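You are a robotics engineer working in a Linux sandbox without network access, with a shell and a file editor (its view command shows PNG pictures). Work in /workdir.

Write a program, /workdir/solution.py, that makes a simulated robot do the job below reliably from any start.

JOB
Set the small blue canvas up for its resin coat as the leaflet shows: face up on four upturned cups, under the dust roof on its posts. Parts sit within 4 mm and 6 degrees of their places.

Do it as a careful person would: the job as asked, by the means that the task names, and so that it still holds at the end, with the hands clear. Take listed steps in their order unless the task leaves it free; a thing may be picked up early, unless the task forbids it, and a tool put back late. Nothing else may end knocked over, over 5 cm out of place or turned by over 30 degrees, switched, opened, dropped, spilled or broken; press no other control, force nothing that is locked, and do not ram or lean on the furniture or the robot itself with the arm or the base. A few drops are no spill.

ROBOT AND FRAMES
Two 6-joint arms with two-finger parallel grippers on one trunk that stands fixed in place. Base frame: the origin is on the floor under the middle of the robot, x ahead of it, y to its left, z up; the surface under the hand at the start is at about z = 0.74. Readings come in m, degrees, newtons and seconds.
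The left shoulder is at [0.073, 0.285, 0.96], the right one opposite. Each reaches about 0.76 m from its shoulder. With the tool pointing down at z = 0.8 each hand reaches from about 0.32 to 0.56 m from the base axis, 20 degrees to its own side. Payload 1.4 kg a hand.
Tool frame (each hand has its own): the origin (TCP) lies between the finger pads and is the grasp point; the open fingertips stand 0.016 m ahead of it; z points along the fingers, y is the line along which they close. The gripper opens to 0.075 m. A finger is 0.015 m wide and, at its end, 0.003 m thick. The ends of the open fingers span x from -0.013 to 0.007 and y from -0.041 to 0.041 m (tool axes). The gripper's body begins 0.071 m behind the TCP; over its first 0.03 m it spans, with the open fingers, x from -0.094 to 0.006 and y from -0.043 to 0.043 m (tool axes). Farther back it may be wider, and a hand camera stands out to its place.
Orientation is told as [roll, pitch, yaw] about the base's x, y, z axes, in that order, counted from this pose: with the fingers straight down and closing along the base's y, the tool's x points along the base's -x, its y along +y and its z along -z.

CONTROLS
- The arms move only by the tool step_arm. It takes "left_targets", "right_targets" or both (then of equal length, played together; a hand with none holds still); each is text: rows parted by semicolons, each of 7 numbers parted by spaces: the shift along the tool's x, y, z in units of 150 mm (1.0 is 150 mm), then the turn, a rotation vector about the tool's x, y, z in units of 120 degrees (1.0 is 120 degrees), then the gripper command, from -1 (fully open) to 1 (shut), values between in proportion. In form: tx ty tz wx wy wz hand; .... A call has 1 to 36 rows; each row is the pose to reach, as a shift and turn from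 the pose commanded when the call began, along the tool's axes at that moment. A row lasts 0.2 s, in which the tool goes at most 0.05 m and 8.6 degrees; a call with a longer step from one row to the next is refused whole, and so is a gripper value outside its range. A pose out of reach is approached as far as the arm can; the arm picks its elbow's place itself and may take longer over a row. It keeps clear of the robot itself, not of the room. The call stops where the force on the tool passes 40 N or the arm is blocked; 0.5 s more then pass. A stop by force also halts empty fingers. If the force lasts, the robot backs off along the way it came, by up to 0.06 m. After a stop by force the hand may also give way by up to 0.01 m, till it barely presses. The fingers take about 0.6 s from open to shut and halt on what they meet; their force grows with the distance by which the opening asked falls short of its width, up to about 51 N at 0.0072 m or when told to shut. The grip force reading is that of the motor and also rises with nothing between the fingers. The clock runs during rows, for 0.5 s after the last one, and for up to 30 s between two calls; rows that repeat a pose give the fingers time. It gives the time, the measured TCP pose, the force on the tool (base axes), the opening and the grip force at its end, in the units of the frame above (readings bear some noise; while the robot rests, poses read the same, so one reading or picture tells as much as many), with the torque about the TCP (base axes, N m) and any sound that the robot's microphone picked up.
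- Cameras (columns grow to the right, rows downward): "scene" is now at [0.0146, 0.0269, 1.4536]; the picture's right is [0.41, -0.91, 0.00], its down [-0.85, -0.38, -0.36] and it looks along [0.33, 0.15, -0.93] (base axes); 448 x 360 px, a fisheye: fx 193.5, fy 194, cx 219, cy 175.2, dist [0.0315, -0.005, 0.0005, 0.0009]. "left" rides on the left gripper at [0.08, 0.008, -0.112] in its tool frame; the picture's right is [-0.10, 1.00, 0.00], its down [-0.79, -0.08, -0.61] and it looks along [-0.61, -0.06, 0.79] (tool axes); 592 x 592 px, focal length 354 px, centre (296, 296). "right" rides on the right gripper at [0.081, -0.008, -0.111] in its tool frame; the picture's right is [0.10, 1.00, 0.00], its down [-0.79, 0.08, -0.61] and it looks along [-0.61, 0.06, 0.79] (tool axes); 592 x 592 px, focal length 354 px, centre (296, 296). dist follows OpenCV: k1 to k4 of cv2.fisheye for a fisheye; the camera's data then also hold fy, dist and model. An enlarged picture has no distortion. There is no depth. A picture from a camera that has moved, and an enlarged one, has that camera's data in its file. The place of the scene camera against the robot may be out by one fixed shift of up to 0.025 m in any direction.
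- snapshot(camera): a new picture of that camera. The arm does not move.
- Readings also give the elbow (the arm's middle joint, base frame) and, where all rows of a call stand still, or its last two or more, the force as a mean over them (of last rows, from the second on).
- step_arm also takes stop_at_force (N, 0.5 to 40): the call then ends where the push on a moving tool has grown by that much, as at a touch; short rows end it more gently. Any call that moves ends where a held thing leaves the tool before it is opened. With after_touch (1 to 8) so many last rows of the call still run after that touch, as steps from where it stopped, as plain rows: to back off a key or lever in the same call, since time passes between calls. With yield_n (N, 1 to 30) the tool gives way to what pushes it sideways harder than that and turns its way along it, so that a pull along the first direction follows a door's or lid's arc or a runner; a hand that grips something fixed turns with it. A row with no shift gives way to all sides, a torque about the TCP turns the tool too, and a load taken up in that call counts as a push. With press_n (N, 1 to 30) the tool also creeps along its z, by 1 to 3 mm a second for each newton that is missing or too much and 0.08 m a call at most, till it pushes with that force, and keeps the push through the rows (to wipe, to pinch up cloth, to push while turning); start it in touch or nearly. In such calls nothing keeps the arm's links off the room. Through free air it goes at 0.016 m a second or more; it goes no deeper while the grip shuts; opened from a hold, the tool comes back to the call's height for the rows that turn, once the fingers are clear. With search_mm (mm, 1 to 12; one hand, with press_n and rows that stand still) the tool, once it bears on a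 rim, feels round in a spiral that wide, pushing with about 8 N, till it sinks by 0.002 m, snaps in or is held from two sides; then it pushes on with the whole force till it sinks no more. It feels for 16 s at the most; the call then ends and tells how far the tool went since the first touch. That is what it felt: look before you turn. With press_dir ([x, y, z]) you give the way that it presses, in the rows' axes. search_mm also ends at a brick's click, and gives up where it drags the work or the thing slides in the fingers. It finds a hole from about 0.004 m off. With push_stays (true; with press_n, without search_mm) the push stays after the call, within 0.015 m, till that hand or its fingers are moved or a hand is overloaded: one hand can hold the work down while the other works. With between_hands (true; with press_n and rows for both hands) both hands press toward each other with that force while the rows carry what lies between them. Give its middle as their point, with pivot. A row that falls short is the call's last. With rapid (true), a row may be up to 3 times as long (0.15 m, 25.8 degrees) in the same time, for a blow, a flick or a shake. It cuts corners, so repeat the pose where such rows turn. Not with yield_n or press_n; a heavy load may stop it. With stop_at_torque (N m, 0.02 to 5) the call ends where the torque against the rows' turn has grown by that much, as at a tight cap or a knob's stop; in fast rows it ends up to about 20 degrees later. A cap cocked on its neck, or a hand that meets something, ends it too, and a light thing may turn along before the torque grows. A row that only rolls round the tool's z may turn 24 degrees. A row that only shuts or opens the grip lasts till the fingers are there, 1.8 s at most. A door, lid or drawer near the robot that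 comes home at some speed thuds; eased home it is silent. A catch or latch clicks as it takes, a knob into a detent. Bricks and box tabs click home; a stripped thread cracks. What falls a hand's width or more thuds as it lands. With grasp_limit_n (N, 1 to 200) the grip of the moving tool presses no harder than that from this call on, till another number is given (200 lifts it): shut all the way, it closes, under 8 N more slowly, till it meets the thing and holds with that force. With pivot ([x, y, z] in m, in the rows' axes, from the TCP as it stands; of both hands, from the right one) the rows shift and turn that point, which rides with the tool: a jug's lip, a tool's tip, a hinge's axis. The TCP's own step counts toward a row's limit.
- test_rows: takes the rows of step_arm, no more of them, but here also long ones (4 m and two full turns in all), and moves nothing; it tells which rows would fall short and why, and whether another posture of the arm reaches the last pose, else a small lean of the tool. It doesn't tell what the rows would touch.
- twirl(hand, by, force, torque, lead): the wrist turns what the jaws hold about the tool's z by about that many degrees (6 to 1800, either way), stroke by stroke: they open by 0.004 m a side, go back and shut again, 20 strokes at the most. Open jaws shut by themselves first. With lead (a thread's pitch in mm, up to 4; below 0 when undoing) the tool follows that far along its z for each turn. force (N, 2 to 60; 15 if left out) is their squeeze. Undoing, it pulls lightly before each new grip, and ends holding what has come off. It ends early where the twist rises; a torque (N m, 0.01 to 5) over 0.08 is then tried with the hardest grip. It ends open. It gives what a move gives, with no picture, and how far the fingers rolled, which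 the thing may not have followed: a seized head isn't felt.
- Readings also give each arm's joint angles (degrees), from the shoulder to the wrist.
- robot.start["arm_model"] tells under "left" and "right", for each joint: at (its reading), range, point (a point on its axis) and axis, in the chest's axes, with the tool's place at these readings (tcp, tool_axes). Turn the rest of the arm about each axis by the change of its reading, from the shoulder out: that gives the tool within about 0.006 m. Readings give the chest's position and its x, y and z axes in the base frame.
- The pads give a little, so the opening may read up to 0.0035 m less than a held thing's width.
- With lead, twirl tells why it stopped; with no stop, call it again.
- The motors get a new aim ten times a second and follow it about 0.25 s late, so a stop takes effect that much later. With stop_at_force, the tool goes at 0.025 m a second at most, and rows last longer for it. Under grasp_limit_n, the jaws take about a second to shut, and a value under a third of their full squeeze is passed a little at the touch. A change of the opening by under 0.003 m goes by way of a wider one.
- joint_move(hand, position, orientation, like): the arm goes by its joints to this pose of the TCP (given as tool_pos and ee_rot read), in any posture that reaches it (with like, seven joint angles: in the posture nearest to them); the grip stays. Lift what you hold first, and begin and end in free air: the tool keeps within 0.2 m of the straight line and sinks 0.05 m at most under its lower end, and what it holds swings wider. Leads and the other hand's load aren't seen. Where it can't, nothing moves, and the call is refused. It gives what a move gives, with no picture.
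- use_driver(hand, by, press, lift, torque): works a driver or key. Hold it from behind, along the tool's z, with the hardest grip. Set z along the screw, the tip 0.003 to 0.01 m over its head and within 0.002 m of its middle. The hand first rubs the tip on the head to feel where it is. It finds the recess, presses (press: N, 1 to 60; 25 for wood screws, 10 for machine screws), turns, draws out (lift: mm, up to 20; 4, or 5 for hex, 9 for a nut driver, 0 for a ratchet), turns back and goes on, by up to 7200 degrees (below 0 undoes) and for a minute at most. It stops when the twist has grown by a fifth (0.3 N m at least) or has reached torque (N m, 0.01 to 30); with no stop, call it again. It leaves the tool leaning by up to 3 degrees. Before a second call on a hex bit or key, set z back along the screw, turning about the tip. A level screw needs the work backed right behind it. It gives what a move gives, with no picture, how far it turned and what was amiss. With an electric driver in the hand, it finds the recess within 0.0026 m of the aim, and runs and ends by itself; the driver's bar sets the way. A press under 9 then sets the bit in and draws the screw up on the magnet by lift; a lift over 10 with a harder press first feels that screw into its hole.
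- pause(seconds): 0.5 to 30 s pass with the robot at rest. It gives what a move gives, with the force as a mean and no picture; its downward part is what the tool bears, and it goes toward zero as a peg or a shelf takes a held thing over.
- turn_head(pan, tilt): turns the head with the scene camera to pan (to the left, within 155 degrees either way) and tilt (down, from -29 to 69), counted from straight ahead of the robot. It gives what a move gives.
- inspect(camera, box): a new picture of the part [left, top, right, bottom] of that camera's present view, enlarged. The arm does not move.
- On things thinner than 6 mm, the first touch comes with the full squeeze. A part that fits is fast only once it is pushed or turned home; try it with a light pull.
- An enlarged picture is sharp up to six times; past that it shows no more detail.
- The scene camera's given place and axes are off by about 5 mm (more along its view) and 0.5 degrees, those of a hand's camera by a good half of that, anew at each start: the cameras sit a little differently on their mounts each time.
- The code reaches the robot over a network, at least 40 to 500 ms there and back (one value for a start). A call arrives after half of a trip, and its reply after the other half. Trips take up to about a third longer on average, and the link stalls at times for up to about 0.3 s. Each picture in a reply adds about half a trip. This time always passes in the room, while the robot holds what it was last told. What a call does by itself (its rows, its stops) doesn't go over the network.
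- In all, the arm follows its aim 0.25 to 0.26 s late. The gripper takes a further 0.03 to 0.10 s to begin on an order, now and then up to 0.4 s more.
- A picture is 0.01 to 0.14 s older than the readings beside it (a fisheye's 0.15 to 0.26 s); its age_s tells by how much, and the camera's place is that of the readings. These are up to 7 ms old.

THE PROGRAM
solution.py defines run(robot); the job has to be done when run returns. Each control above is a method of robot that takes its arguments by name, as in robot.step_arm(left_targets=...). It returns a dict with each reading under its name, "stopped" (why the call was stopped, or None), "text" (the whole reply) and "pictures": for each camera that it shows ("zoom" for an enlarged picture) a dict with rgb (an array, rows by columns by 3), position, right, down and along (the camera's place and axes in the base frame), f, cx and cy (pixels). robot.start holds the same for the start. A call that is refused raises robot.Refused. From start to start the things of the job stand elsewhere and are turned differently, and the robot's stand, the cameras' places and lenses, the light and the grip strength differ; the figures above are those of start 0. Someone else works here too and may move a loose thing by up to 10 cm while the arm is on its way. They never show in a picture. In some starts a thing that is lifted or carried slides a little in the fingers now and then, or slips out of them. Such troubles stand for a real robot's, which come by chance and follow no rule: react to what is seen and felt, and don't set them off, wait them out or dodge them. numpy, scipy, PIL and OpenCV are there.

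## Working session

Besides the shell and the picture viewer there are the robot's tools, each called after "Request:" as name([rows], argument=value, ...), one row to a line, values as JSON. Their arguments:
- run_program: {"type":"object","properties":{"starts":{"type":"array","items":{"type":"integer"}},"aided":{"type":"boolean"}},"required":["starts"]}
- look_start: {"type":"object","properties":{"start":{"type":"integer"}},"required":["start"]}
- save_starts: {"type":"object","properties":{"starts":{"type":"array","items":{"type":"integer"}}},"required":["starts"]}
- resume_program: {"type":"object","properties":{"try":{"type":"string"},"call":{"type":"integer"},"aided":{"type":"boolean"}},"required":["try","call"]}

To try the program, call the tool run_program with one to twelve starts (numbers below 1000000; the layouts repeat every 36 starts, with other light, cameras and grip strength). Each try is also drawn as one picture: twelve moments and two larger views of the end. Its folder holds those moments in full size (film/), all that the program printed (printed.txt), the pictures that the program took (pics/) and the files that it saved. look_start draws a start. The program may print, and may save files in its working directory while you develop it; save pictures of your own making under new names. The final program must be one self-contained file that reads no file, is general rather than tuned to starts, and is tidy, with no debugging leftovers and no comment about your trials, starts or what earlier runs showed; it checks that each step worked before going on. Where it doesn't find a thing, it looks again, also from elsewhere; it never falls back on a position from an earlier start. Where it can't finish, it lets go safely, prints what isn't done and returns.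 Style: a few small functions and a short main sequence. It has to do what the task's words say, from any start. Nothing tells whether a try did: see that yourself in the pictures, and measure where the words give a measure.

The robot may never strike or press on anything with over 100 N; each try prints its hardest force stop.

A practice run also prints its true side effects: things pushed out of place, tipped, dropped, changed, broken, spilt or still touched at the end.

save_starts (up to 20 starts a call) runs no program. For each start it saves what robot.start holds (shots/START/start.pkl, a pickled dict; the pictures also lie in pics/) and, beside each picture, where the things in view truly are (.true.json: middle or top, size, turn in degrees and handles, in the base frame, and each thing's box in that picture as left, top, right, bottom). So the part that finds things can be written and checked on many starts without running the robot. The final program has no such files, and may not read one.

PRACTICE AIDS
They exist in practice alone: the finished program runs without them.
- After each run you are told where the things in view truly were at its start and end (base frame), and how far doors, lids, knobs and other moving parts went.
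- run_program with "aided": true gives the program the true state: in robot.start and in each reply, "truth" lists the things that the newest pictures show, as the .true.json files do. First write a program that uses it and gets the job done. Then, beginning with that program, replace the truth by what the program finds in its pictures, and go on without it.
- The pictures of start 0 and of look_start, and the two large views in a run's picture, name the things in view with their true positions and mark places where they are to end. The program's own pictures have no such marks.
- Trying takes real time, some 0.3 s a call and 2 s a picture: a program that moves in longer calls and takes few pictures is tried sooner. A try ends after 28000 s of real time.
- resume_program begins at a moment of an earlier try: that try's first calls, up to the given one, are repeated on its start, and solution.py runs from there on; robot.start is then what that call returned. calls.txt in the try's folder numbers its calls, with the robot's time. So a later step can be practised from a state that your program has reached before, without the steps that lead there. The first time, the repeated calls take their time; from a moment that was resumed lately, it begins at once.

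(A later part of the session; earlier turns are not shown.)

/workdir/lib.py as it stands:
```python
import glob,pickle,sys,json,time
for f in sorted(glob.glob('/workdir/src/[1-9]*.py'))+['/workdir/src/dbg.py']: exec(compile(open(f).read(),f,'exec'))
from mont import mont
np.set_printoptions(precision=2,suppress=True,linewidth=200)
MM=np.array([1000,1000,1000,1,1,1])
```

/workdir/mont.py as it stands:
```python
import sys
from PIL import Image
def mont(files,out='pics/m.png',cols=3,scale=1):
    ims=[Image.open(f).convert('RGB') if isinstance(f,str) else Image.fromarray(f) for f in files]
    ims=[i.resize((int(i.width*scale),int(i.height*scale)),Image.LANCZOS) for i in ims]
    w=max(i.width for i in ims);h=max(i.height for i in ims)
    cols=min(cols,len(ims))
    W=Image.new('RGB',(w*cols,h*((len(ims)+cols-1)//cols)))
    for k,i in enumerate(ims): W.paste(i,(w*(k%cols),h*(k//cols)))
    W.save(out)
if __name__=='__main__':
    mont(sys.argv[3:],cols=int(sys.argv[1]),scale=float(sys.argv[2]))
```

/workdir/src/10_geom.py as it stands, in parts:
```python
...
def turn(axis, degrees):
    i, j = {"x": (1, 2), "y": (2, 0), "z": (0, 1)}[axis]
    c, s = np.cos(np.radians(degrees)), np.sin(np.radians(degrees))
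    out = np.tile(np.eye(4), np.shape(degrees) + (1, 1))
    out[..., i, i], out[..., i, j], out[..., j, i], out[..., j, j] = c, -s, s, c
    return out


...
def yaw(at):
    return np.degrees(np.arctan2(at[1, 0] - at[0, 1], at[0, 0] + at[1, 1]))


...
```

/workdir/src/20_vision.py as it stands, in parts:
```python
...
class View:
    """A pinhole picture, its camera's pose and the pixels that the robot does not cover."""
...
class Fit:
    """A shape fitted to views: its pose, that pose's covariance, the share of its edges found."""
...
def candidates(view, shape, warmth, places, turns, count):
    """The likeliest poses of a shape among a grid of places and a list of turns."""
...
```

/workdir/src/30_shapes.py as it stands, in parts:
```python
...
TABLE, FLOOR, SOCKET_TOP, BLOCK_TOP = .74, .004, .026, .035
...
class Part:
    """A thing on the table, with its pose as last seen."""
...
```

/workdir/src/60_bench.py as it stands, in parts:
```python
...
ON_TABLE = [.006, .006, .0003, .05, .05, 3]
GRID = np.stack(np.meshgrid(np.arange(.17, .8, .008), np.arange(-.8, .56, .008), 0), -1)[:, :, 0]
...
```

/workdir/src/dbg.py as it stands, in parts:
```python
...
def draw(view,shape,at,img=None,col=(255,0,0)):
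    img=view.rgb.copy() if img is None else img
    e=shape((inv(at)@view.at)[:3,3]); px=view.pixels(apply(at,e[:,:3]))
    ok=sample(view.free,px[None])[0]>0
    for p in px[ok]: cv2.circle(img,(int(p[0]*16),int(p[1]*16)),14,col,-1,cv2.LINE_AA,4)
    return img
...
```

```bash
cd /workdir && cat src/40_kin.py src/50_arm.py src/60_bench.py
```

```text
# ---------------------------------------------------------------- the arms' geometry

SIDES = {"left": 1, "right": -1}
DOWN = turn("y", 180)
LIMITS = np.array([[-140, -84, 24, -84, -80, -114], [140, 114, 171, 84, 80, 114]])
FULL_OPEN = .075
PINCH = shift(-.003, 0, .008)  # the middle of the pads' ends, in the tool's frame
# Balls (x, y, z, radius in mm) that stand for one shut finger and for the rest of the hand.
FINGER_BALLS = np.array([[-1, 1, 9, 7], [-9, 2, -8, 12], [-4, 8, -33, 12], [-27, 5, -32, 12], [-7, 14, -60, 15],
                         [-35, 12, -60, 15], [-62, 5, -62, 12], [-88, 2, -66, 10]]) / 1000
HAND_BALLS = np.array([[x, y, -85, 16] for x in (-10, -44, -80) for y in (-30, 0, 30)]
                      + [[-44, 0, z, 33] for z in (-115, -145, -170)]
                      + [[-85, 0, -112, 18], [87, 0, -121, 24], [52, 0, -120, 12], [20, 0, -120, 12]]) / 1000
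# Convex pieces (mm) that cover half of the shut hand in its own camera's picture.
HAND_MASK = [[(9, -1, 15), (9, 4, 15), (-5, -1, 18), (-19, -1, 3), (-29, -1, -14), (9, 9, -13), (9, -1, -13)],
             [(9, 9, -12), (9, -1, -12), (-29, -1, -12), (-55, -1, -60), (9, -1, -70), (9, 26, -50), (9, 32, -70)],
             [(8, -45, -63), (8, 32, -63), (-20, 45, -100), (-20, 30, -140), (-20, -45, -140)]]


def links(side, q):
    """Poses of the shoulder, elbow, two wrist links and tool for (many sets of) joint angles."""
    q = np.moveaxis(q, -1, 0)
    shoulder = shift(.06, .3 * SIDES[side], .96) @ turn("z", q[0]) @ shift(.02) @ turn("y", q[1])
    elbow = shoulder @ shift(z=.264) @ turn("y", q[2] - 90)
    upper_wrist = elbow @ shift(.245, 0, .06) @ turn("y", q[3] - 90)
    wrist = upper_wrist @ shift(z=-.074) @ turn("x", q[4])
    return shoulder, elbow, upper_wrist, wrist, wrist @ turn("z", q[5]) @ shift(-.044, 0, -.1663) @ DOWN


def joint_angles(side, tool):
    """Joint angles for (many) tool poses; beyond reach the elbow's falls under its limit."""
    x, y, z = np.moveaxis((tool @ [.044, 0, .1663, -1])[..., :3] * -1 - [.06, .3 * SIDES[side], .96], -1, 0)
    swing = np.arctan2(y, x)
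    m = turn("z", -np.degrees(swing)) @ tool @ DOWN
    pitch = np.arctan2(m[..., 0, 2], m[..., 2, 2])
    out, up = np.hypot(x, y) - .02 + .074 * np.sin(pitch), z + .074 * np.cos(pitch)
    span, a, b = np.hypot(out, up), .264, np.hypot(.245, .06)
    lift = np.arctan2(out, up) - np.arccos(np.clip((a * a + span ** 2 - b * b) / (2 * a * span), -1, 1))
    bend = (np.arccos(np.clip((span ** 2 - a * a - b * b) / (2 * a * b), -1, 1)) + np.arctan2(.06, .245)
            - 5 * np.maximum(span - a - b, 0))
    return np.degrees(np.stack([swing, lift, bend, pitch + np.pi - lift - bend,
                                -np.arcsin(np.clip(m[..., 1, 2], -1, 1)),
                                np.arctan2(m[..., 1, 0], m[..., 1, 1])], -1))


def arm_balls(frames, opening):
    """Centres and radii of the balls that stand for an arm."""
    shoulder, elbow, upper_wrist, _, tool = frames
    finger = FINGER_BALLS + [0, opening / 2, 0, 0]
    sets = [(tool, np.vstack([finger, finger * [1, -1, 1, 1], HAND_BALLS])),
            (upper_wrist, np.array([[0, 0, 0, .042], [.065, 0, -.074, .036], [.05, 0, -.03, .03]])),
            (elbow, np.array([[0, 0, 0, .05]] + [[x, 0, .06, .035] for x in (.06, .11, .16, .2)])),
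            (shoulder, np.array([[0, 0, z, .036] for z in (.1, .15, .2)]))]
    return (np.concatenate([apply(at, balls[:, :3]) for at, balls in sets], -2),
            np.concatenate([balls[:, 3] for _, balls in sets]))


def line(start, end, count):
    """That many poses on the straight way from start to end, the end included."""
    move = to_vector(inv(start) @ end)
    return np.array([start @ from_vector(move * (i + 1) / count) for i in range(count)])


# ---------------------------------------------------------------- moving an arm

# A fading shake of the joints' aims, about as wide as their friction, lets them settle.
SHAKE = np.array([.55, 1.8, -1.8, 1.3, .95, .95])
ROOM = [solid(1, 1.5, 0, TABLE, at=shift(1.1)), solid(.155, .42, .86, .895), rod(.06, 0, 1.6)]


def camera_pose(picture):
    u, _, v = np.linalg.svd(np.array([picture["right"], picture["down"], picture["along"]]).T)
    return pose(picture["position"], u @ v)


class Arm:
    """One arm. Its poses are true ones, in the frame in which the head camera maps the table."""

    def __init__(self, bench, side):
        self.bench, self.side = bench, side
        self.error = np.zeros(10)  # joint offsets, shoulder sag, shift of the map
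        self.sightings = []
        self.aim = None  # the joint angles last ordered
        self.aim_sure = False
        self.opening = FULL_OPEN
        self.held = self.hold = None  # the part in the fingers and its pose in the tool's frame
        self.mount = inv(self.reading()) @ camera_pose(bench.now["pictures"][side])
        self.lens = bench.now["pictures"][side]
        self.rest = np.array([75 * SIDES[side], -2, 100, 74, 0, 0])

    def reading(self):
        axes = Rotation.from_euler("xyz", self.bench.now[self.side + "_ee_rot"], degrees=True).as_matrix()
        return pose(self.bench.now[self.side + "_tool_pos"], axes) @ DOWN

    def width(self):
        return self.bench.now[self.side + "_grip_width"]

    def joints(self):
        return joint_angles(self.side, self.reading())

    def offsets(self, q, error=None):
        error = self.error if error is None else error
        return error[:6] + np.sin(np.radians(q)) * [0, 1.5 + error[6], 0, 0, 0, 0]

    def frames(self, q, error=None):
        base = pose((self.error if error is None else error)[7:])
        return [base @ at for at in links(self.side, q + self.offsets(q, error))]

    def tool(self):
        return self.frames(self.joints())[-1]

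    def solve(self, tool):
        true = joint_angles(self.side, pose(-self.error[7:]) @ tool)
        return true - self.offsets(true - self.offsets(true))

    def learn(self, true_tool):
        """Refits the arm's errors to this and all earlier sightings of where the tool truly was."""
        self.sightings.append((self.joints(), true_tool))
        usual = np.array([-25 * SIDES[self.side], 25, 90, 60, 0, 0])

        def misfit(error):
            gaps = [to_vector(inv(at) @ self.frames(q, error)[-1]) / ([.0017] * 3 + [.3] * 3)
                    for q, at in self.sightings]
            drift = to_vector(inv(links(self.side, usual)[-1]) @ self.frames(usual, error)[-1])
            return np.concatenate(gaps + [drift / ([.02] * 3 + [4] * 3),
                                          error / [1.5, 2.5, 4, 4, 3, 5, .7, .015, .015, .004]])
        self.error = least_squares(misfit, self.error, x_scale=[1] * 7 + [.005] * 3, loss="soft_l1", f_scale=2).x

    def slack(self, q):
        """Degrees left to the nearest joint limit."""
        true = q + self.offsets(q)
        return np.minimum(np.minimum(q, true) - LIMITS[0], LIMITS[1] - np.maximum(q, true)).min(-1)

    def clearance(self, q, solids, opening):
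        centres, radii = arm_balls(self.frames(q), opening)
        return (distance(centres, solids) - radii).min(-1)

    def obstacles(self, *but):
        other = self.bench.arms["left" if self.side == "right" else "right"]
        centres, radii = arm_balls(other.frames(other.joints()), FULL_OPEN)
        low, high = (centres - radii[:, None]).min(0), (centres + radii[:, None]).max(0)
        return (ROOM + [(pose((low + high) / 2), (high - low) / 2, 0)]
                + [s for part in self.bench.parts if part not in (self.held, *but) for s in part.solids()])

    def play(self, path, openings=None, **options):
        """Sends a list of joint angles as rows of tool poses."""
        openings = np.broadcast_to(self.opening if openings is None else openings, len(path))
        for first in range(0, len(path), 36):
            back = inv(links(self.side, self.aim)[-1])
            chunk = slice(first, first + 36)
            rows = [np.r_[to_vector(back @ at) / ([.15] * 3 + [120] * 3), np.clip(1 - 2 * gap / FULL_OPEN, -1, 1)]
                    for at, gap in zip(links(self.side, np.array(path[chunk]))[-1], openings[chunk])]
            text = "; ".join(" ".join(f"{value:.6f}" for value in row) for row in rows)
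            reply = self.bench.call("step_arm", **{self.side + "_targets": text}, **options)
            self.aim, self.opening = path[chunk][-1], openings[chunk][-1]
            if self.held:
                self.held.at = self.tool() @ self.hold
            if reply["stopped"]:
                self.aim, self.aim_sure = self.joints(), False
                raise Trouble(f"the {self.side} arm stopped: {reply['stopped']}")

    def jump(self, q):
        """Goes by the robot's own joint move, after which the aim is known exactly."""
        at = links(self.side, q)[-1]
        angles = Rotation.from_matrix((at @ DOWN)[:3, :3]).as_euler("xyz", degrees=True)
        reply = self.bench.call("joint_move", hand=self.side, position=at[:3, 3].tolist(),
                                orientation=angles.tolist())
        self.aim_sure = not reply["stopped"]
        self.aim = q if self.aim_sure else self.joints()

    def glide(self, target, pace=.008, settle=14, opening=None):
        """Moves the tool straight to a pose, or through poses, by pace a row, and lets it settle."""
        poses = target
        if np.ndim(target) == 2:
            start = self.frames(self.aim)[-1]
            move = to_vector(inv(start) @ target)
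            poses = line(start, target, int(max(norm(move[:3]) / pace, norm(move[3:]) / 3)) + 1)
        path = self.solve(poses)
        if self.slack(path[-1]) < -3.5:
            raise Trouble(f"the {self.side} arm cannot reach there")
        fade = np.r_[np.full(len(path), .8), np.linspace(1, 0, settle)] * bool(settle)
        path = np.vstack([path] + [path[-1]] * settle)
        if opening is not None:
            opening = np.pad(np.broadcast_to(opening, len(poses)), (0, settle), "edge")
        self.play(path + np.outer(fade * (-1) ** np.arange(len(path)), SHAKE), opening)

    def route(self, goal):
        """A bowed way in joint space that keeps the arm and its load clear of everything."""
        t = np.linspace(0, 1, 25)[:, None]
        straight, bows = self.aim + (goal - self.aim) * t, np.sin(np.pi * t * [1, 2, 3])
        solids, rng = self.obstacles(), np.random.default_rng(0)
        if self.held:
            load = apply(self.hold, self.held.shell())

        def costs(paths):
            frames = self.frames(paths)
            centres, radii = arm_balls(frames, self.width())
            room = (distance(centres, solids) - radii).min(-1)
            tipping = 0
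            if self.held:
                room = np.minimum(room, distance(apply(frames[-1], load), solids).min(-1))
                tipping = (1 - (frames[-1] @ self.hold)[..., 2, 2]).mean(-1)
            way = np.pad(np.cumsum(norm(np.diff(frames[-1][..., :3, 3], axis=-2), axis=-1), -1), ((0, 0), (1, 0)))
            wanted = np.minimum(.03, np.minimum(room[:, :1] + .4 * way, room[:, -1:] + .4 * (way[:, -1:] - way)))
            short = np.maximum(wanted - room, 0)
            over = np.maximum(min(0, self.slack(straight).min()) - self.slack(paths), 0)
            return (way[:, -1] + norm(np.diff(paths, axis=-2), axis=-1).sum(-1) / 400 + 3 * tipping
                    + 30 * short.max(-1) + 60 * short.mean(-1) + .2 * over.max(-1)), short.max(-1)

        best, spread = np.zeros((3, 6)), np.outer([1, .5, .35], [6, 16, 16, 16, 6, 6])
        for attempt in range(30):
            tries = np.concatenate([[best], best + rng.standard_normal((50, 3, 6)) * spread * rng.random((50, 1, 1))])
            cost, short = costs(straight + bows @ tries)
            best, spread = tries[cost.argmin()], spread * .93
            if attempt >= 5 and short[cost.argmin()] < .004:
                break
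        if short[cost.argmin()] > .022:
            raise Trouble(f"the {self.side} arm finds no clear way")
        return straight + bows @ best

    def travel(self, goal, opening=None):
        """Goes through free air to these joint angles, starting and ending gently."""
        if not self.aim_sure:
            self.jump(self.joints())
        path = self.route(goal)
        tools = links(self.side, path)[-1]
        moves = np.array([to_vector(step) for step in inv(tools[:-1]) @ tools[1:]])
        effort = np.r_[0, np.cumsum(np.max([norm(moves[:, :3], axis=1) / .04, norm(moves[:, 3:], axis=1) / 7.5,
                                            abs(np.diff(path, axis=0)).max(1) / 10], 0) + 1e-6)]
        count = int(effort[-1]) + 4
        speed = np.minimum(np.minimum(np.arange(count), np.arange(count)[::-1]) + 1, 4)
        marks = np.cumsum(speed) / speed.sum() * effort[-1]
        self.play(np.array([np.interp(marks, effort, joint) for joint in path.T]).T, opening)

    def park(self):
        if abs(self.aim - self.rest).max() > 3:
            self.travel(self.rest)

    def grip(self, opening, force=200, rows=4):
        self.play([self.aim] * rows, opening, grasp_limit_n=force)

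    def look(self, points=None):
        """A picture from the hand, enlarged to these points if any, with the hand itself masked."""
        tool = self.tool()
        if points is None:
            picture = self.bench.call("snapshot", camera=self.side)["pictures"][self.side]
        else:
            pixels = View(self.lens, tool @ self.mount).pixels(points)
            picture = self.bench.zoom(self.side, pixels, self.lens["rgb"].shape, 170)
        view = View(picture, tool @ self.mount)
        for block, side in itertools.product(HAND_MASK, (1, -1)):
            view.cover(apply(tool, (np.array(block) / 1000 + [0, self.width() / 2, 0]) * [1, side, 1]))
        return view


# ---------------------------------------------------------------- the table as the head camera sees it

ON_TABLE = [.006, .006, .0003, .05, .05, 3]
GRID = np.stack(np.meshgrid(np.arange(.17, .8, .008), np.arange(-.8, .56, .008), 0), -1)[:, :, 0]


class Bench:
    """The robot, its latest readings and a map of the parts."""

    def __init__(self, robot):
        self.robot, self.now, self.parts = robot, robot.start, []
        self.arms = {side: Arm(self, side) for side in SIDES}
        self.fisheye = self.head = None

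    def call(self, control, **arguments):
        try:
            reply = getattr(self.robot, control)(**arguments)
        except self.robot.Refused as refusal:
            raise Trouble(f"{control} was refused: {refusal}") from None
        if "left_tool_pos" in reply:
            self.now = reply
        return reply

    def all(self, name):
        return [part for part in self.parts if part.name == name]

    def the(self, name):
        return self.all(name)[0]

    def zoom(self, camera, pixels, size, least):
        size = np.array(size[1::-1])
        low, high = np.clip(pixels.min(0), 0, size), np.clip(pixels.max(0), 0, size)
        half = np.minimum(np.maximum((high - low) * .55 + 3, least / 2), size / 2)
        middle = np.clip((low + high) / 2, half, size - half)
        box = np.r_[middle - half, middle + half].astype(int).tolist()
        return self.call("inspect", camera=camera, box=box)["pictures"]["zoom"]

    def face(self, pan, tilt):
        self.call("turn_head", pan=pan, tilt=tilt)
        self.call("pause", seconds=1)
        self.fisheye = self.call("snapshot", camera="scene")["pictures"]["scene"]
        self.head = camera_pose(self.fisheye)

    def picture(self, points):
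        lens, local = self.fisheye, apply(inv(self.head), points)
        radius = norm(local[:, :2], axis=1, keepdims=True)
        angle = np.arctan2(radius, local[:, 2:])
        bent = angle * (1 + sum(k * angle ** (2 * i + 2) for i, k in enumerate(lens["dist"])))
        pixels = [lens["cx"], lens["cy"]] + local[:, :2] / radius * bent * [lens["f"], lens["fy"]]
        return self.zoom("scene", pixels, lens["rgb"].shape, 60)

    def view(self, picture):
        view = View(picture, self.head)
        for arm in self.arms.values():
            centres, radii = arm_balls(arm.frames(arm.joints()), arm.width())
            rim = ring(1, 0, ANY, gap=.3)[:, :3] @ self.head[:3, :3].T
            for centre, radius in zip(centres, radii):
                view.cover(centre + rim * (1.15 * radius + .003))
        return view

    def look(self, points):
        """An enlarged picture of these points from the head, with the arms masked."""
        return self.view(self.picture(points))

    def overview(self):
        """The whole table with the arms out of the way, joined from enlarged pictures."""
        for arm in self.arms.values():
            arm.park()
        whole = {"rgb": np.zeros((560, 1240, 3), np.uint8), "f": 540, "cx": 620, "cy": 280}
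        for y in (-.62, .38, .05, -.28):
            tile = self.picture([(x, y + d, TABLE) for x in (.2, .8) for d in (-.2, .2)])
            scale = whole["f"] / tile["f"]
            place = [whole[c] - .5 - scale * (tile[c] - .5) for c in ("cx", "cy")]
            cv2.warpAffine(np.ascontiguousarray(tile["rgb"], np.uint8), np.c_[np.eye(2) * scale, place], (1240, 560),
                           whole["rgb"], borderMode=cv2.BORDER_TRANSPARENT)
        return self.view(whole)
```

```bash
cd /workdir && ls runs runs/010_start6 runs/010_start6/pics runs/009_start0 runs/009_start0/pics | head -120; head -40 dump.txt; ls shots/0 shots/0/pics; tail -20 solution.py
```

```text
runs:
002_start1
004_start0
005_start0
006_start0
007_start0
008_start0
008_start2
009_start0
009_start20
009_start48
010_start16
010_start6

runs/009_start0:
calls.txt
film
film.png
log.pkl
pics
printed.txt
solution.py

runs/009_start0/pics:
000_left.json
000_left.png
000_right.json
000_right.png
000_scene.json
000_scene.png
005_right.json
005_right.png
008_right.json
008_right.png
012_right.json
012_right.png
016_right.json
016_right.png
018_right.json
018_right.png
021_right.json
021_right.png
026_right.json
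026_right.png
030_right.json
030_right.png
032_right.json
032_right.png
035_right.json
035_right.png
040_right.json
040_right.png
044_right.json
044_right.png
047_right.json
047_right.png
050_right.json
050_right.png
054_right.json
054_right.png
058_right.json
058_right.png
061_right.json
061_right.png
063_right.json
063_right.png
067_right.json
067_right.png
071_right.json
071_right.png
074_right.json
074_right.png
076_right.json
076_right.png
080_right.json
080_right.png
084_right.json
084_right.png
086_right.json
086_right.png
089_right.json
089_right.png
094_right.json
094_right.png
097_right.json
097_right.png
100_right.json
100_right.png
102_right.json
102_right.png
106_right.json
106_right.png
109_right.json
109_right.png
112_right.json
112_right.png
114_right.json
114_right.png
118_right.json
118_right.png
121_right.json
121_right.png
123_right.json
123_right.png
126_right.json
126_right.png
129_right.json
129_right.png
133_right.json
133_right.png

runs/010_start6:
calls.txt
film
film.png
ov.pkl
pics
printed.txt
solution.py

== 0 [0.2754, 0.0006, 0.9563] [0.2154, -0.6114, 0.9565] [24.0, 68.8] [0.0001, -0.0001, 0.96]
   canvas block (0.471, -0.265, 0.757) [0.1, 0.1, 0.035] -90.0  
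   coating leaflet (0.657, 0.048, 0.873) [0.42, 0.193, 0.265] -85.0  
   drip tray (0.41, 0.006, 0.753) [0.25, 0.21, 0.026] -89.0  
   dust roof (0.394, 0.288, 0.766) [0.238, 0.198, 0.052] 80.0  
   post holder (0.476, -0.383, 0.753) [0.044, 0.172, 0.026] -90.0  
   riser cup (0.263, -0.378, 0.762) [0.051, 0.051, 0.045] -162.0  
   riser cup (0.315, -0.303, 0.762) [0.051, 0.051, 0.045] -92.0  
   riser cup (0.324, -0.191, 0.762) [0.051, 0.051, 0.045] 137.0  
   riser cup (0.342, -0.423, 0.762) [0.051, 0.051, 0.045] -107.0  
   roof post (0.41, -0.383, 0.804) [0.012, 0.012, 0.12] -90.0  
   roof post (0.454, -0.383, 0.804) [0.012, 0.012, 0.12] -90.0  
   roof post (0.498, -0.383, 0.804) [0.012, 0.012, 0.12] -90.0  
   roof post (0.542, -0.383, 0.804) [0.012, 0.012, 0.12] -90.0  
   small blue canvas (0.471, -0.265, 0.784) [0.15, 0.15, 0.018] -90.0  
   yellow t-shirt (0.443, -0.631, 0.766) None None  
== 1 [0.272, -0.0244, 0.9582] [0.1575, -0.5369, 0.9857] [-24.3, 68.8] [-0.0, -0.0, 0.96]
   drip tray (0.519, -0.25, 0.753) [0.25, 0.21, 0.026] 91.0  
   dust roof (0.46, 0.044, 0.766) [0.238, 0.198, 0.052] -173.0  
   post holder (0.511, -0.588, 0.753) [0.044, 0.172, 0.026] -87.0  
   riser cup (0.352, -0.171, 0.762) [0.051, 0.051, 0.045] -71.0  
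   riser cup (0.356, -0.571, 0.762) [0.051, 0.051, 0.045] 128.0  
   riser cup (0.428, -0.472, 0.762) [0.051, 0.051, 0.045] 14.0  
   roof post (0.445, -0.592, 0.804) [0.012, 0.012, 0.12] -87.0  
   roof post (0.489, -0.589, 0.804) [0.012, 0.012, 0.12] -87.0  
   roof post (0.533, -0.587, 0.804) [0.012, 0.012, 0.12] -87.0  
   roof post (0.577, -0.584, 0.804) [0.012, 0.012, 0.12] -87.0  
   small blue canvas (0.578, -0.453, 0.784) [0.15, 0.15, 0.018] -96.0  
== 2 [0.2713, 0.0278, 0.9779] [0.2184, -0.5059, 1.0259] [13.6, 68.8] [-0.0001, 0.0, 0.96]
   canvas block (0.521, -0.204, 0.757) [0.1, 0.1, 0.035] -93.0  
   coating leaflet (0.677, 0.111, 0.873) [0.42, 0.193, 0.265] -90.0  
   drip tray (0.429, 0.034, 0.753) [0.25, 0.21, 0.026] -3.0  
   dust roof (0.422, 0.317, 0.766) [0.238, 0.198, 0.052] 167.0  
   post holder (0.497, -0.336, 0.753) [0.044, 0.172, 0.026] -90.0  
   riser cup (0.306, -0.259, 0.762) [0.051, 0.051, 0.045] -1.0  
   riser cup (0.31, -0.139, 0.762) [0.051, 0.051, 0.045] -91.0  
   riser cup (0.336, -0.333, 0.762) [0.051, 0.051, 0.045] -14.0  
   riser cup (0.384, -0.177, 0.762) [0.051, 0.051, 0.045] -114.0  
   roof post (0.431, -0.337, 0.804) [0.012, 0.012, 0.12] -90.0  
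   roof post (0.475, -0.336, 0.804) [0.012, 0.012, 0.12] -90.0  
shots/0:
pics
start.pkl

shots/0/pics:
000_left.json
000_left.png
000_left.true.json
000_right.json
000_right.png
000_right.true.json
000_scene.json
000_scene.png
000_scene.true.json
        """The whole table with the arms out of the way, joined from enlarged pictures."""
        for arm in self.arms.values():
            arm.park()
        whole = {"rgb": np.zeros((560, 1240, 3), np.uint8), "f": 540, "cx": 620, "cy": 280}
        for y in (-.62, .38, .05, -.28):
            tile = self.picture([(x, y + d, TABLE) for x in (.2, .8) for d in (-.2, .2)])
            scale = whole["f"] / tile["f"]
            place = [whole[c] - .5 - scale * (tile[c] - .5) for c in ("cx", "cy")]
            cv2.warpAffine(np.ascontiguousarray(tile["rgb"], np.uint8), np.c_[np.eye(2) * scale, place], (1240, 560),
                           whole["rgb"], borderMode=cv2.BORDER_TRANSPARENT)
        return self.view(whole)

def run(robot):
    import pickle
    b=Bench(robot)
    for arm in b.arms.values():
        arm.travel(arm.rest)
    b.face(-10,58)
    v=b.overview()
    pickle.dump((v.__dict__,b.now,b.fisheye),open('ov.pkl','wb'))
```

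View /workdir/start0/pics/000_scene.png

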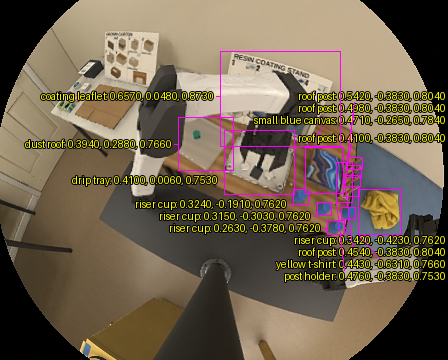

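```bash
cd /workdir && cat > t1.py <<'E'
from lib import *
ims=[]
for s in (6,16):
    d,now,fe=pickle.load(open(f'runs/010_start{s}/ov.pkl','rb'))
    ims.append(d['rgb'])
mont(ims,cols=1,scale=1)
E
python3 t1.py && grep -A16 -E "^== (6|16) " dump.txt; cat runs/010_start6/calls.txt; cat runs/010_start6/printed.txt | head -50; ls runs/010_start6/pics
```

```text
== 6 [0.2668, 0.053, 1.0085] [0.2575, -0.5883, 0.9571] [14.8, 53.3] [-0.0, -0.0001, 0.9599]
   drip tray (0.507, -0.016, 0.753) [0.25, 0.21, 0.026] 90.0  
   dust roof (0.478, 0.296, 0.766) [0.238, 0.198, 0.052] -82.0  
   post holder (0.536, -0.374, 0.753) [0.044, 0.172, 0.026] -95.0  
   riser cup (0.335, -0.151, 0.762) [0.051, 0.051, 0.045] -80.0  
   riser cup (0.343, -0.385, 0.762) [0.051, 0.051, 0.045] 150.0  
   riser cup (0.356, -0.273, 0.762) [0.051, 0.051, 0.045] -87.0  
   roof post (0.47, -0.367, 0.804) [0.012, 0.012, 0.12] -95.0  
   roof post (0.514, -0.372, 0.804) [0.012, 0.012, 0.12] -95.0  
   roof post (0.558, -0.376, 0.804) [0.012, 0.012, 0.12] -95.0  
   roof post (0.601, -0.38, 0.804) [0.012, 0.012, 0.12] -95.0  
   small blue canvas (0.556, -0.245, 0.784) [0.15, 0.15, 0.018] -90.0  
   yellow t-shirt (0.493, -0.631, 0.766) None None  
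== 7 [0.2676, 0.049, 0.9563] [0.2639, -0.5852, 0.9576] [-16.8, 68.8] [-0.0002, 0.0001, 0.96]
   canvas block (0.486, -0.157, 0.757) [0.1, 0.1, 0.035] -76.0  
   coating leaflet (0.697, 0.068, 0.873) [0.42, 0.193, 0.265] -89.0  
   drip tray (0.43, 0.093, 0.753) [0.25, 0.21, 0.026] -91.0  
--
== 16 [0.2687, -0.0436, 0.9577] [0.1578, -0.5403, 1.0197] [-10.7, 68.8] [-0.0001, -0.0001, 0.9602]
   canvas block (0.526, -0.54, 0.757) [0.1, 0.1, 0.035] -101.0  
   drip tray (0.492, -0.29, 0.753) [0.25, 0.21, 0.026] -92.0  
   dust roof (0.464, -0.014, 0.766) [0.238, 0.198, 0.052] 168.0  
   red tape gun (0.495, 0.239, 0.769) [0.307, 0.125, 0.058] 10.0  [[0.406, 0.206, 0.769]]
   riser cup (0.329, -0.199, 0.762) [0.051, 0.051, 0.045] 176.0  
   riser cup (0.332, -0.323, 0.762) [0.051, 0.051, 0.045] 100.0  
   riser cup (0.36, -0.638, 0.762) [0.051, 0.051, 0.045] -93.0  
   riser cup (0.363, -0.479, 0.762) [0.051, 0.051, 0.045] 98.0  
   roof post (0.433, -0.681, 0.804) [0.012, 0.012, 0.12] -86.0  
   roof post (0.476, -0.678, 0.804) [0.012, 0.012, 0.12] -86.0  
   roof post (0.52, -0.675, 0.804) [0.012, 0.012, 0.12] -86.0  
   roof post (0.564, -0.671, 0.804) [0.012, 0.012, 0.12] -86.0  
   small blue canvas (0.526, -0.54, 0.784) [0.15, 0.15, 0.018] -101.0  
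== 17 [0.2678, 0.0449, 0.9963] [0.3599, -0.2842, 0.9552] [9.0, 68.0] [0.0001, 0.0, 0.9599]
   coating leaflet (0.611, 0.196, 0.873) [0.42, 0.193, 0.265] -87.0  
   drip tray (0.369, 0.059, 0.753) [0.25, 0.21, 0.026] -95.0  
1 0.8 s joint_move
2 5.0 s step_arm
3 5.8 s joint_move
4 9.2 s step_arm
5 10.6 s turn_head
6 12.1 s pause
7 12.2 s snapshot
8 12.3 s inspect
9 12.4 s inspect
10 12.7 s inspect
11 12.8 s inspect
000_left.json
000_left.png
000_right.json
000_right.png
000_scene.json
000_scene.png
009_scene.json
009_scene.png
010_zoom.json
010_zoom.png
011_zoom.json
011_zoom.png
012_zoom.json
012_zoom.png
013_zoom.json
013_zoom.png
```

View /workdir/pics/m.png

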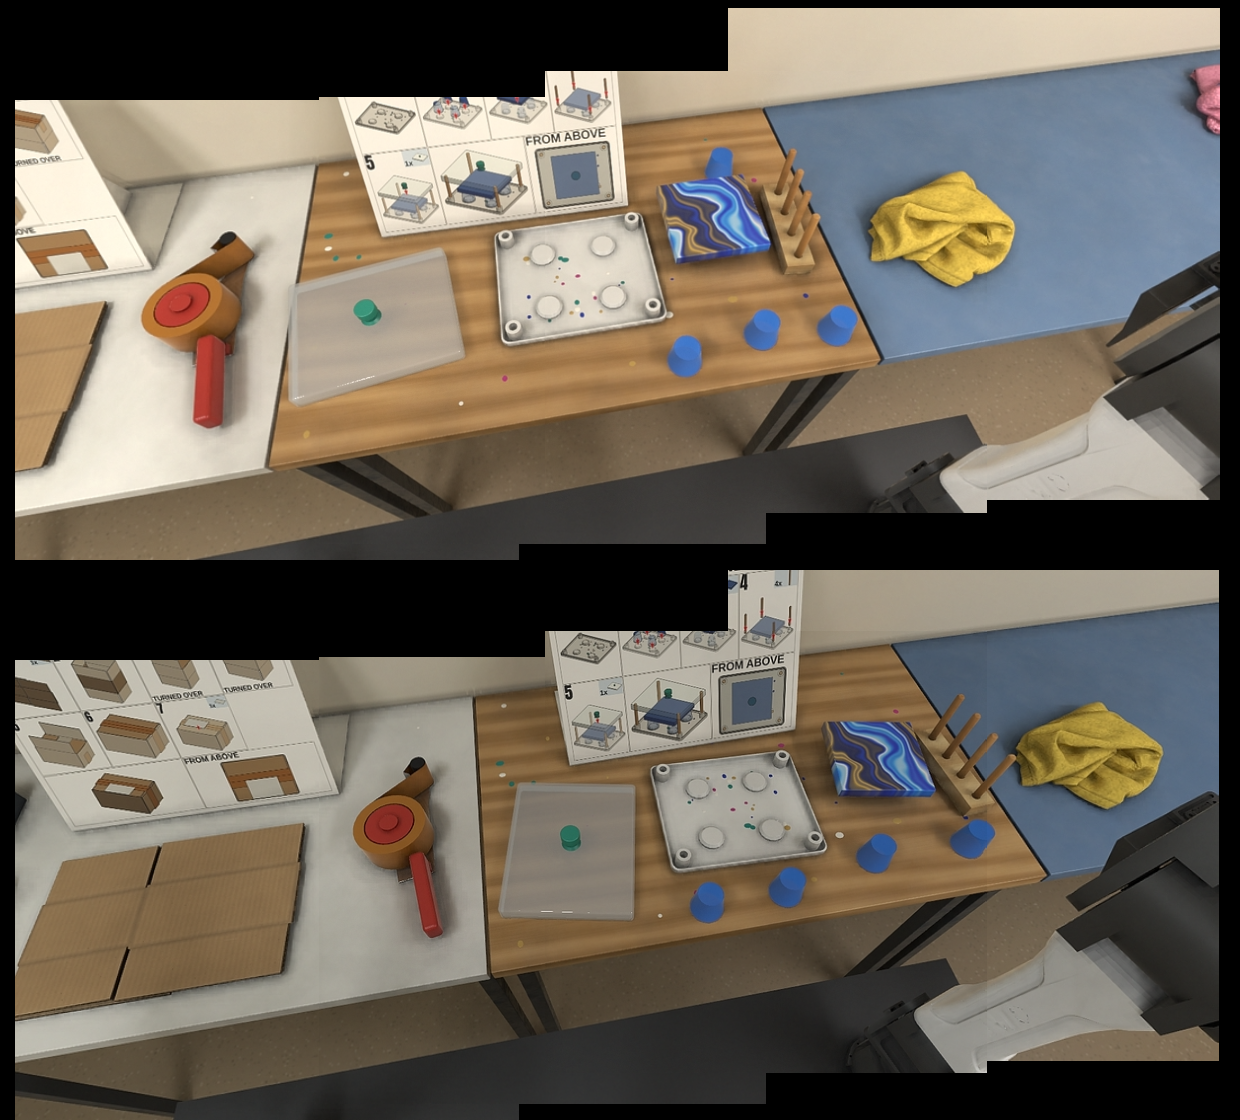

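```bash
cd /workdir && cat > t1.py <<'E'
from lib import *
ims=[]
for s in (6,16):
    d,now,fe=pickle.load(open(f'runs/010_start{s}/ov.pkl','rb'))
    v=View.__new__(View); v.__dict__=d
    img=v.rgb.copy()
    for name,shape,h,n in [('tray',tray_edges,0,1),('canvas',canvas_edges,BLOCK_TOP,1),('holder',full_holder_edges,0,1),('roof',roof_edges,0,1),('cup',cup_edges,0,4),('leaflet',leaflet_edges,0,1)]:
        p=Part(name); t=time.time()
        turns=turn('z',np.arange(0,p.period or 1,6.)) if name!='leaflet' else turn('z',np.arange(-114,-60,4.))
        c=candidates(v,shape,p.warmth,GRID+[0,0,TABLE+h],turns,n+3)
        t1=time.time()-t
        fits=[Fit([v],shape,a,ON_TABLE) for a in c]
        print(name,round(t1,1),round(time.time()-t,1))
        for f in fits: print('   ',(f.at[:3,3]*1000).round(0),round(yaw(f.at)),round(f.share,2),f.count)
        for f in sorted(fits,key=lambda f:-f.share)[:n]: draw(v,shape,f.at,img)
    ims.append(img)
mont(ims,cols=1,scale=1)
E
python3 t1.py
```

```text
tray 5.1 5.9
    [501. -27. 740.] 90 0.71 385
    [758. -45. 740.] 177 0.29 159
    [746. 210. 740.] 11 0.24 128
    [737. -18. 740.] 90 0.3 164
canvas 2.1 2.3
    [ 551. -254.  775.] 1 0.86 169
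    [ 340. -500.  775.] 0 0.57 111
    [ 550. -233.  775.] 2 0.48 95
    [500. -70. 775.] 0 0.5 98
holder 4.3 4.7
    [ 531. -381.  740.] 85 0.9 251
    [ 487. -377.  740.] 85 0.74 208
    [ 574. -384.  740.] 85 0.69 194
    [ 427. -574.  740.] 157 0.38 105
roof 4.0 4.3
    [473. 282. 740.] 98 0.86 207
    [499. -22. 740.] 90 0.46 111
    [750. -48. 740.] 173 0.31 74
    [ 697. -542.  740.] 0 0.38 91
cup 0.6 0.8
    [ 341. -394.  740.] 0 1.0 60
    [ 354. -283.  740.] 0 1.0 60
    [ 333. -162.  740.] 0 1.0 60
    [ 679. -309.  740.] 0 0.8 48
    [ 524. -318.  740.] 0 0.37 22
    [ 571. -302.  740.] 0 0.38 23
    [ 524. -225.  740.] 0 0.38 23
leaflet 1.8 2.0
    [730.  75. 740.] -91 0.5 88
    [487. 102. 740.] -87 0.28 50
    [574.  41. 740.] -103 0.24 43
    [479. 213. 740.] -82 0.35 61
tray 4.8 5.5
    [ 508. -285.  740.] 89 0.57 310
    [ 778. -133.  740.] 2 0.36 192
    [ 784. -335.  740.] 2 0.29 154
    [ 533. -269.  740.] -2 0.35 187
canvas 2.4 2.7
    [ 545. -533.  775.] 80 0.83 163
    [ 548. -512.  775.] -9 0.5 98
    [ 537. -581.  775.] 81 0.4 79
    [ 463. -313.  775.] -2 0.53 104
holder 4.9 5.4
    [ 518. -666.  740.] 94 0.88 245
    [ 474. -669.  740.] 94 0.7 197
    [ 561. -663.  740.] 94 0.66 186
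    [ 485. -741.  740.] 23 0.43 120
roof 4.3 4.5
    [481. -16. 740.] 169 0.94 227
    [ 507. -283.  740.] 88 0.44 105
    [ 772. -128.  740.] 2 0.41 99
    [ 527. -263.  740.] 178 0.43 103
cup 0.8 1.0
    [ 382. -629.  740.] 0 0.87 52
    [ 383. -472.  740.] 0 0.87 52
    [ 352. -320.  740.] 0 1.0 60
    [ 348. -198.  740.] 0 1.0 60
    [ 743. -219.  740.] 0 0.35 21
    [ 587. -585.  740.] 0 0.37 22
    [ 527. -502.  740.] 0 0.38 23
leaflet 1.9 2.1
    [ 682. -510.  740.] -100 0.41 73
    [ 752. -235.  740.] -88 0.61 89
    [ 665. -608.  740.] -100 0.4 71
    [ 509. -363.  740.] -89 0.39 69
```

View /workdir/pics/m.png

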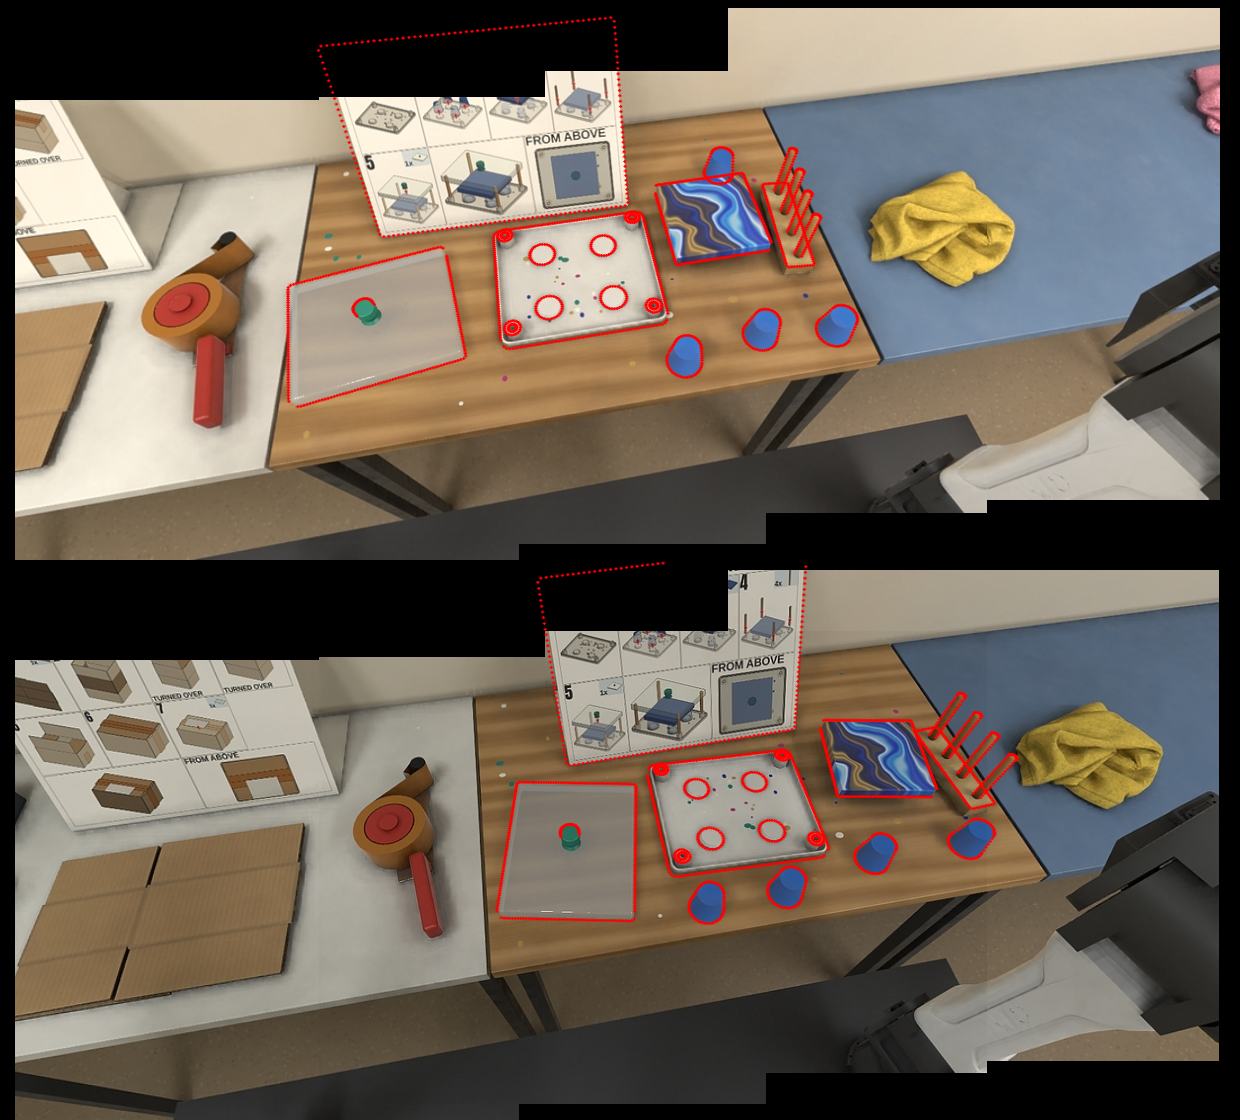

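```bash
cd /workdir && grep -E "^==|leaflet|drip tray" dump.txt | cut -c1-90 | awk '/^==/{printf "\n%s ",$2; next}{printf "%s",$0}' | sed 's/  */ /g'
```

```text
0 coating leaflet (0.657, 0.048, 0.873) [0.42, 0.193, 0.265] -85.0 drip tray (0.41, 0.006, 0.753) [0.25, 0.21, 0.026] -89.0 
1 drip tray (0.519, -0.25, 0.753) [0.25, 0.21, 0.026] 91.0 
2 coating leaflet (0.677, 0.111, 0.873) [0.42, 0.193, 0.265] -90.0 drip tray (0.429, 0.034, 0.753) [0.25, 0.21, 0.026] -3.0 
3 drip tray (0.504, -0.033, 0.753) [0.25, 0.21, 0.026] -82.0 
4 coating leaflet (0.64, 0.082, 0.873) [0.42, 0.193, 0.265] -87.0 drip tray (0.406, 0.05, 0.753) [0.25, 0.21, 0.026] -93.0 
5 drip tray (0.485, -0.047, 0.753) [0.25, 0.21, 0.026] -96.0 
6 drip tray (0.507, -0.016, 0.753) [0.25, 0.21, 0.026] 90.0 
7 coating leaflet (0.697, 0.068, 0.873) [0.42, 0.193, 0.265] -89.0 drip tray (0.43, 0.093, 0.753) [0.25, 0.21, 0.026] -91.0 
8 drip tray (0.473, -0.119, 0.753) [0.25, 0.21, 0.026] 88.0 
9 coating leaflet (0.661, 0.128, 0.873) [0.42, 0.193, 0.265] -92.0 drip tray (0.416, 0.063, 0.753) [0.25, 0.21, 0.026] -88.0 
10 drip tray (0.484, -0.026, 0.753) [0.25, 0.21, 0.026] -84.0 
11 drip tray (0.468, -0.035, 0.753) [0.25, 0.21, 0.026] 78.0 
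12 coating leaflet (0.644, 0.004, 0.873) [0.42, 0.193, 0.265] -89.0 drip tray (0.409, -0.043, 0.753) [0.25, 0.21, 0.026] -93.0 
13 coating leaflet (0.698, 0.102, 0.873) [0.42, 0.193, 0.265] -90.0 drip tray (0.398, 0.061, 0.753) [0.25, 0.21, 0.026] -90.0 
14 drip tray (0.482, -0.048, 0.753) [0.25, 0.21, 0.026] -89.0 
15 coating leaflet (0.681, 0.122, 0.873) [0.42, 0.193, 0.265] -89.0 drip tray (0.452, 0.055, 0.753) [0.25, 0.21, 0.026] -89.0 
16 drip tray (0.492, -0.29, 0.753) [0.25, 0.21, 0.026] -92.0 
17 coating leaflet (0.611, 0.196, 0.873) [0.42, 0.193, 0.265] -87.0 drip tray (0.369, 0.059, 0.753) [0.25, 0.21, 0.026] -95.0 
18 drip tray (0.401, 0.061, 0.753) [0.25, 0.21, 0.026] 91.0 
19 drip tray (0.486, -0.105, 0.753) [0.25, 0.21, 0.026] -90.0 
20 coating leaflet (0.69, 0.005, 0.873) [0.42, 0.193, 0.265] -90.0 drip tray (0.454, -0.035, 0.753) [0.25, 0.21, 0.026] -98.0 
21 coating leaflet (0.6, 0.124, 0.873) [0.42, 0.193, 0.265] -92.0 drip tray (0.364, 0.026, 0.753) [0.25, 0.21, 0.026] -87.0 
22 drip tray (0.501, -0.098, 0.753) [0.25, 0.21, 0.026] -88.0 
23 drip tray (0.481, -0.01, 0.753) [0.25, 0.21, 0.026] -95.0 
```

```bash
cd /workdir && python3 - <<'E'
import pickle
for s in range(0,24,2):
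    d=pickle.load(open(f'shots/{s}/start.pkl','rb'))
    print(s,[(c,round(p['f']),p['cx'],p['cy'],p['rgb'].shape[:2],p.get('model'),'dist' in p) for c,p in d['pictures'].items()])
print(d.keys())
E
cat shots/0/pics/000_scene.true.json | head -30; cat runs/009_start0/printed.txt | tail -12
```

```text
0 [('scene', 194, 219.0, 175.2, (360, 448), 'fisheye', True), ('right', 354, 296.0, 296.0, (592, 592), None, False), ('left', 354, 296.0, 296.0, (592, 592), None, False)]
2 [('scene', 194, 219.0, 175.2, (360, 448), 'fisheye', True), ('right', 354, 296.0, 296.0, (592, 592), None, False), ('left', 354, 296.0, 296.0, (592, 592), None, False)]
4 [('scene', 194, 219.0, 175.2, (360, 448), 'fisheye', True), ('right', 354, 296.0, 296.0, (592, 592), None, False), ('left', 354, 296.0, 296.0, (592, 592), None, False)]
6 [('scene', 194, 219.0, 175.2, (360, 448), 'fisheye', True), ('right', 354, 296.0, 296.0, (592, 592), None, False), ('left', 354, 296.0, 296.0, (592, 592), None, False)]
8 [('scene', 194, 219.0, 175.2, (360, 448), 'fisheye', True), ('right', 354, 296.0, 296.0, (592, 592), None, False), ('left', 354, 296.0, 296.0, (592, 592), None, False)]
10 [('scene', 194, 219.0, 175.2, (360, 448), 'fisheye', True), ('right', 354, 296.0, 296.0, (592, 592), None, False), ('left', 354, 296.0, 296.0, (592, 592), None, False)]
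12 [('scene', 194, 219.0, 175.2, (360, 448), 'fisheye', True), ('right', 354, 296.0, 296.0, (592, 592), None, False), ('left', 354, 296.0, 296.0, (592, 592), None, False)]
14 [('scene', 194, 219.0, 175.2, (360, 448), 'fisheye', True), ('right', 354, 296.0, 296.0, (592, 592), None, False), ('left', 354, 296.0, 296.0, (592, 592), None, False)]
16 [('scene', 194, 219.0, 175.2, (360, 448), 'fisheye', True), ('right', 354, 296.0, 296.0, (592, 592), None, False), ('left', 354, 296.0, 296.0, (592, 592), None, False)]
18 [('scene', 194, 219.0, 175.2, (360, 448), 'fisheye', True), ('right', 354, 296.0, 296.0, (592, 592), None, False), ('left', 354, 296.0, 296.0, (592, 592), None, False)]
20 [('scene', 194, 219.0, 175.2, (360, 448), 'fisheye', True), ('right', 354, 296.0, 296.0, (592, 592), None, False), ('left', 354, 296.0, 296.0, (592, 592), None, False)]
22 [('scene', 194, 219.0, 175.2, (360, 448), 'fisheye', True), ('right', 354, 296.0, 296.0, (592, 592), None, False), ('left', 354, 296.0, 296.0, (592, 592), None, False)]
dict_keys(['stopped', 'text', 'time_s', 'left_tool_pos', 'left_ee_rot', 'left_force', 'left_wrist_torque', 'left_grip_width', 'left_finger_force', 'left_joint angles', 'left_elbow', 'right_tool_pos', 'right_ee_rot', 'right_force', 'right_wrist_torque', 'right_grip_width', 'right_finger_force', 'right_joint angles', 'right_elbow', 'chest position', 'chest axes', 'head pan, tilt', 'pictures', 'arm_model'])
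{"time_s": 0.0, "things": [{"name": "drip tray", "centre": [0.41, 0.006, 0.753], "size": [0.25, 0.21, 0.026], "yaw": -89.0, "tilt": 0, "foot_top_z": [0.74, 0.766], "box": [224, 130, 294, 194]}, {"name": "riser cup", "centre": [0.324, -0.191, 0.762], "size": [0.051, 0.051, 0.045], "yaw": 137.0, "tilt": 0, "foot_top_z": [0.74, 0.785], "box": [293, 189, 308, 204]}, {"name": "riser cup", "centre": [0.315, -0.303, 0.762], "size": [0.051, 0.051, 0.045], "yaw": -92.0, "tilt": 0, "foot_top_z": [0.74, 0.785], "box": [317, 202, 331, 215]}, {"name": "riser cup", "centre": [0.263, -0.378, 0.762], "size": [0.051, 0.051, 0.045], "yaw": -162.0, "tilt": 0, "foot_top_z": [0.74, 0.785], "box": [327, 220, 344, 234]}, {"name": "riser cup", "centre": [0.342, -0.423, 0.762], "size": [0.051, 0.051, 0.045], "yaw": -107.0, "tilt": 0, "foot_top_z": [0.74, 0.785], "box": [341, 207, 355, 219]}, {"name": "small blue canvas", "centre": [0.471, -0.265, 0.784], "size": [0.15, 0.15, 0.018], "yaw": -90.0, "tilt": 0, "foot_top_z": [0.775, 0.793], "box": [305, 147, 343, 193]}, {"name": "roof post", "centre": [0.41, -0.383, 0.804], "size": [0.012, 0.012, 0.12], "yaw": -90.0, "tilt": 0, "foot_top_z": [0.744, 0.864], "box": [343, 186, 359, 196]}, {"name": "roof post", "centre": [0.454, -0.383, 0.804], "size": [0.012, 0.012, 0.12], "yaw": -90.0, "tilt": 0, "foot_top_z": [0.744, 0.864], "box": [345, 175, 360, 186]}, {"name": "roof post", "centre": [0.498, -0.383, 0.804], "size": [0.012, 0.012, 0.12], "yaw": -90.0, "tilt": 0, "foot_top_z": [0.744, 0.864], "box": [346, 165, 361, 177]}, {"name": "roof post", "centre": [0.542, -0.383, 0.804], "size": [0.012, 0.012, 0.12], "yaw": -90.0, "tilt": 0, "foot_top_z": [0.744, 0.864], "box": [347, 157, 362, 169]}, {"name": "dust roof", "centre": [0.394, 0.288, 0.766], "size":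 [0.238, 0.198, 0.052], "yaw": 80.0, "tilt": 0, "foot_top_z": [0.74, 0.792], "box": [178, 117, 233, 170]}, {"name": "yellow t-shirt", "centre": [0.443, -0.631, 0.766], "corners": [[0.381, -0.71, 0.771], [0.542, -0.722, 0.747], [0.477, -0.522, 0.748], [0.332, -0.596, 0.745]], "top_z": 0.813, "own_corners": [[0.461, -0.639, 0.741], [0.427, -0.581, 0.741], [0.405, -0.544, 0.745], [0.509, -0.704, 0.741]], "lies_open": 0.24, "neck": [0.442, -0.516, 0.741], "box": [358, 189, 401, 234]}, {"name": "post holder", "centre": [0.476, -0.383, 0.753], "size": [0.044, 0.172, 0.026], "yaw": -90.0, "tilt": 0, "foot_top_z": [0.74, 0.766], "box": [336, 162, 352, 202]}, {"name": "canvas block", "centre": [0.471, -0.265, 0.757], "size": [0.1, 0.1, 0.035], "yaw": -90.0, "tilt": 0, "foot_top_z": [0.74, 0.775]}, {"name": "coating leaflet", "centre": [0.657, 0.048, 0.873], "size": [0.42, 0.193, 0.265], "yaw": -85.0, "tilt": 0, "foot_top_z": [0.74, 1.005], "box": [220, 51, 340, 146]}]}
```

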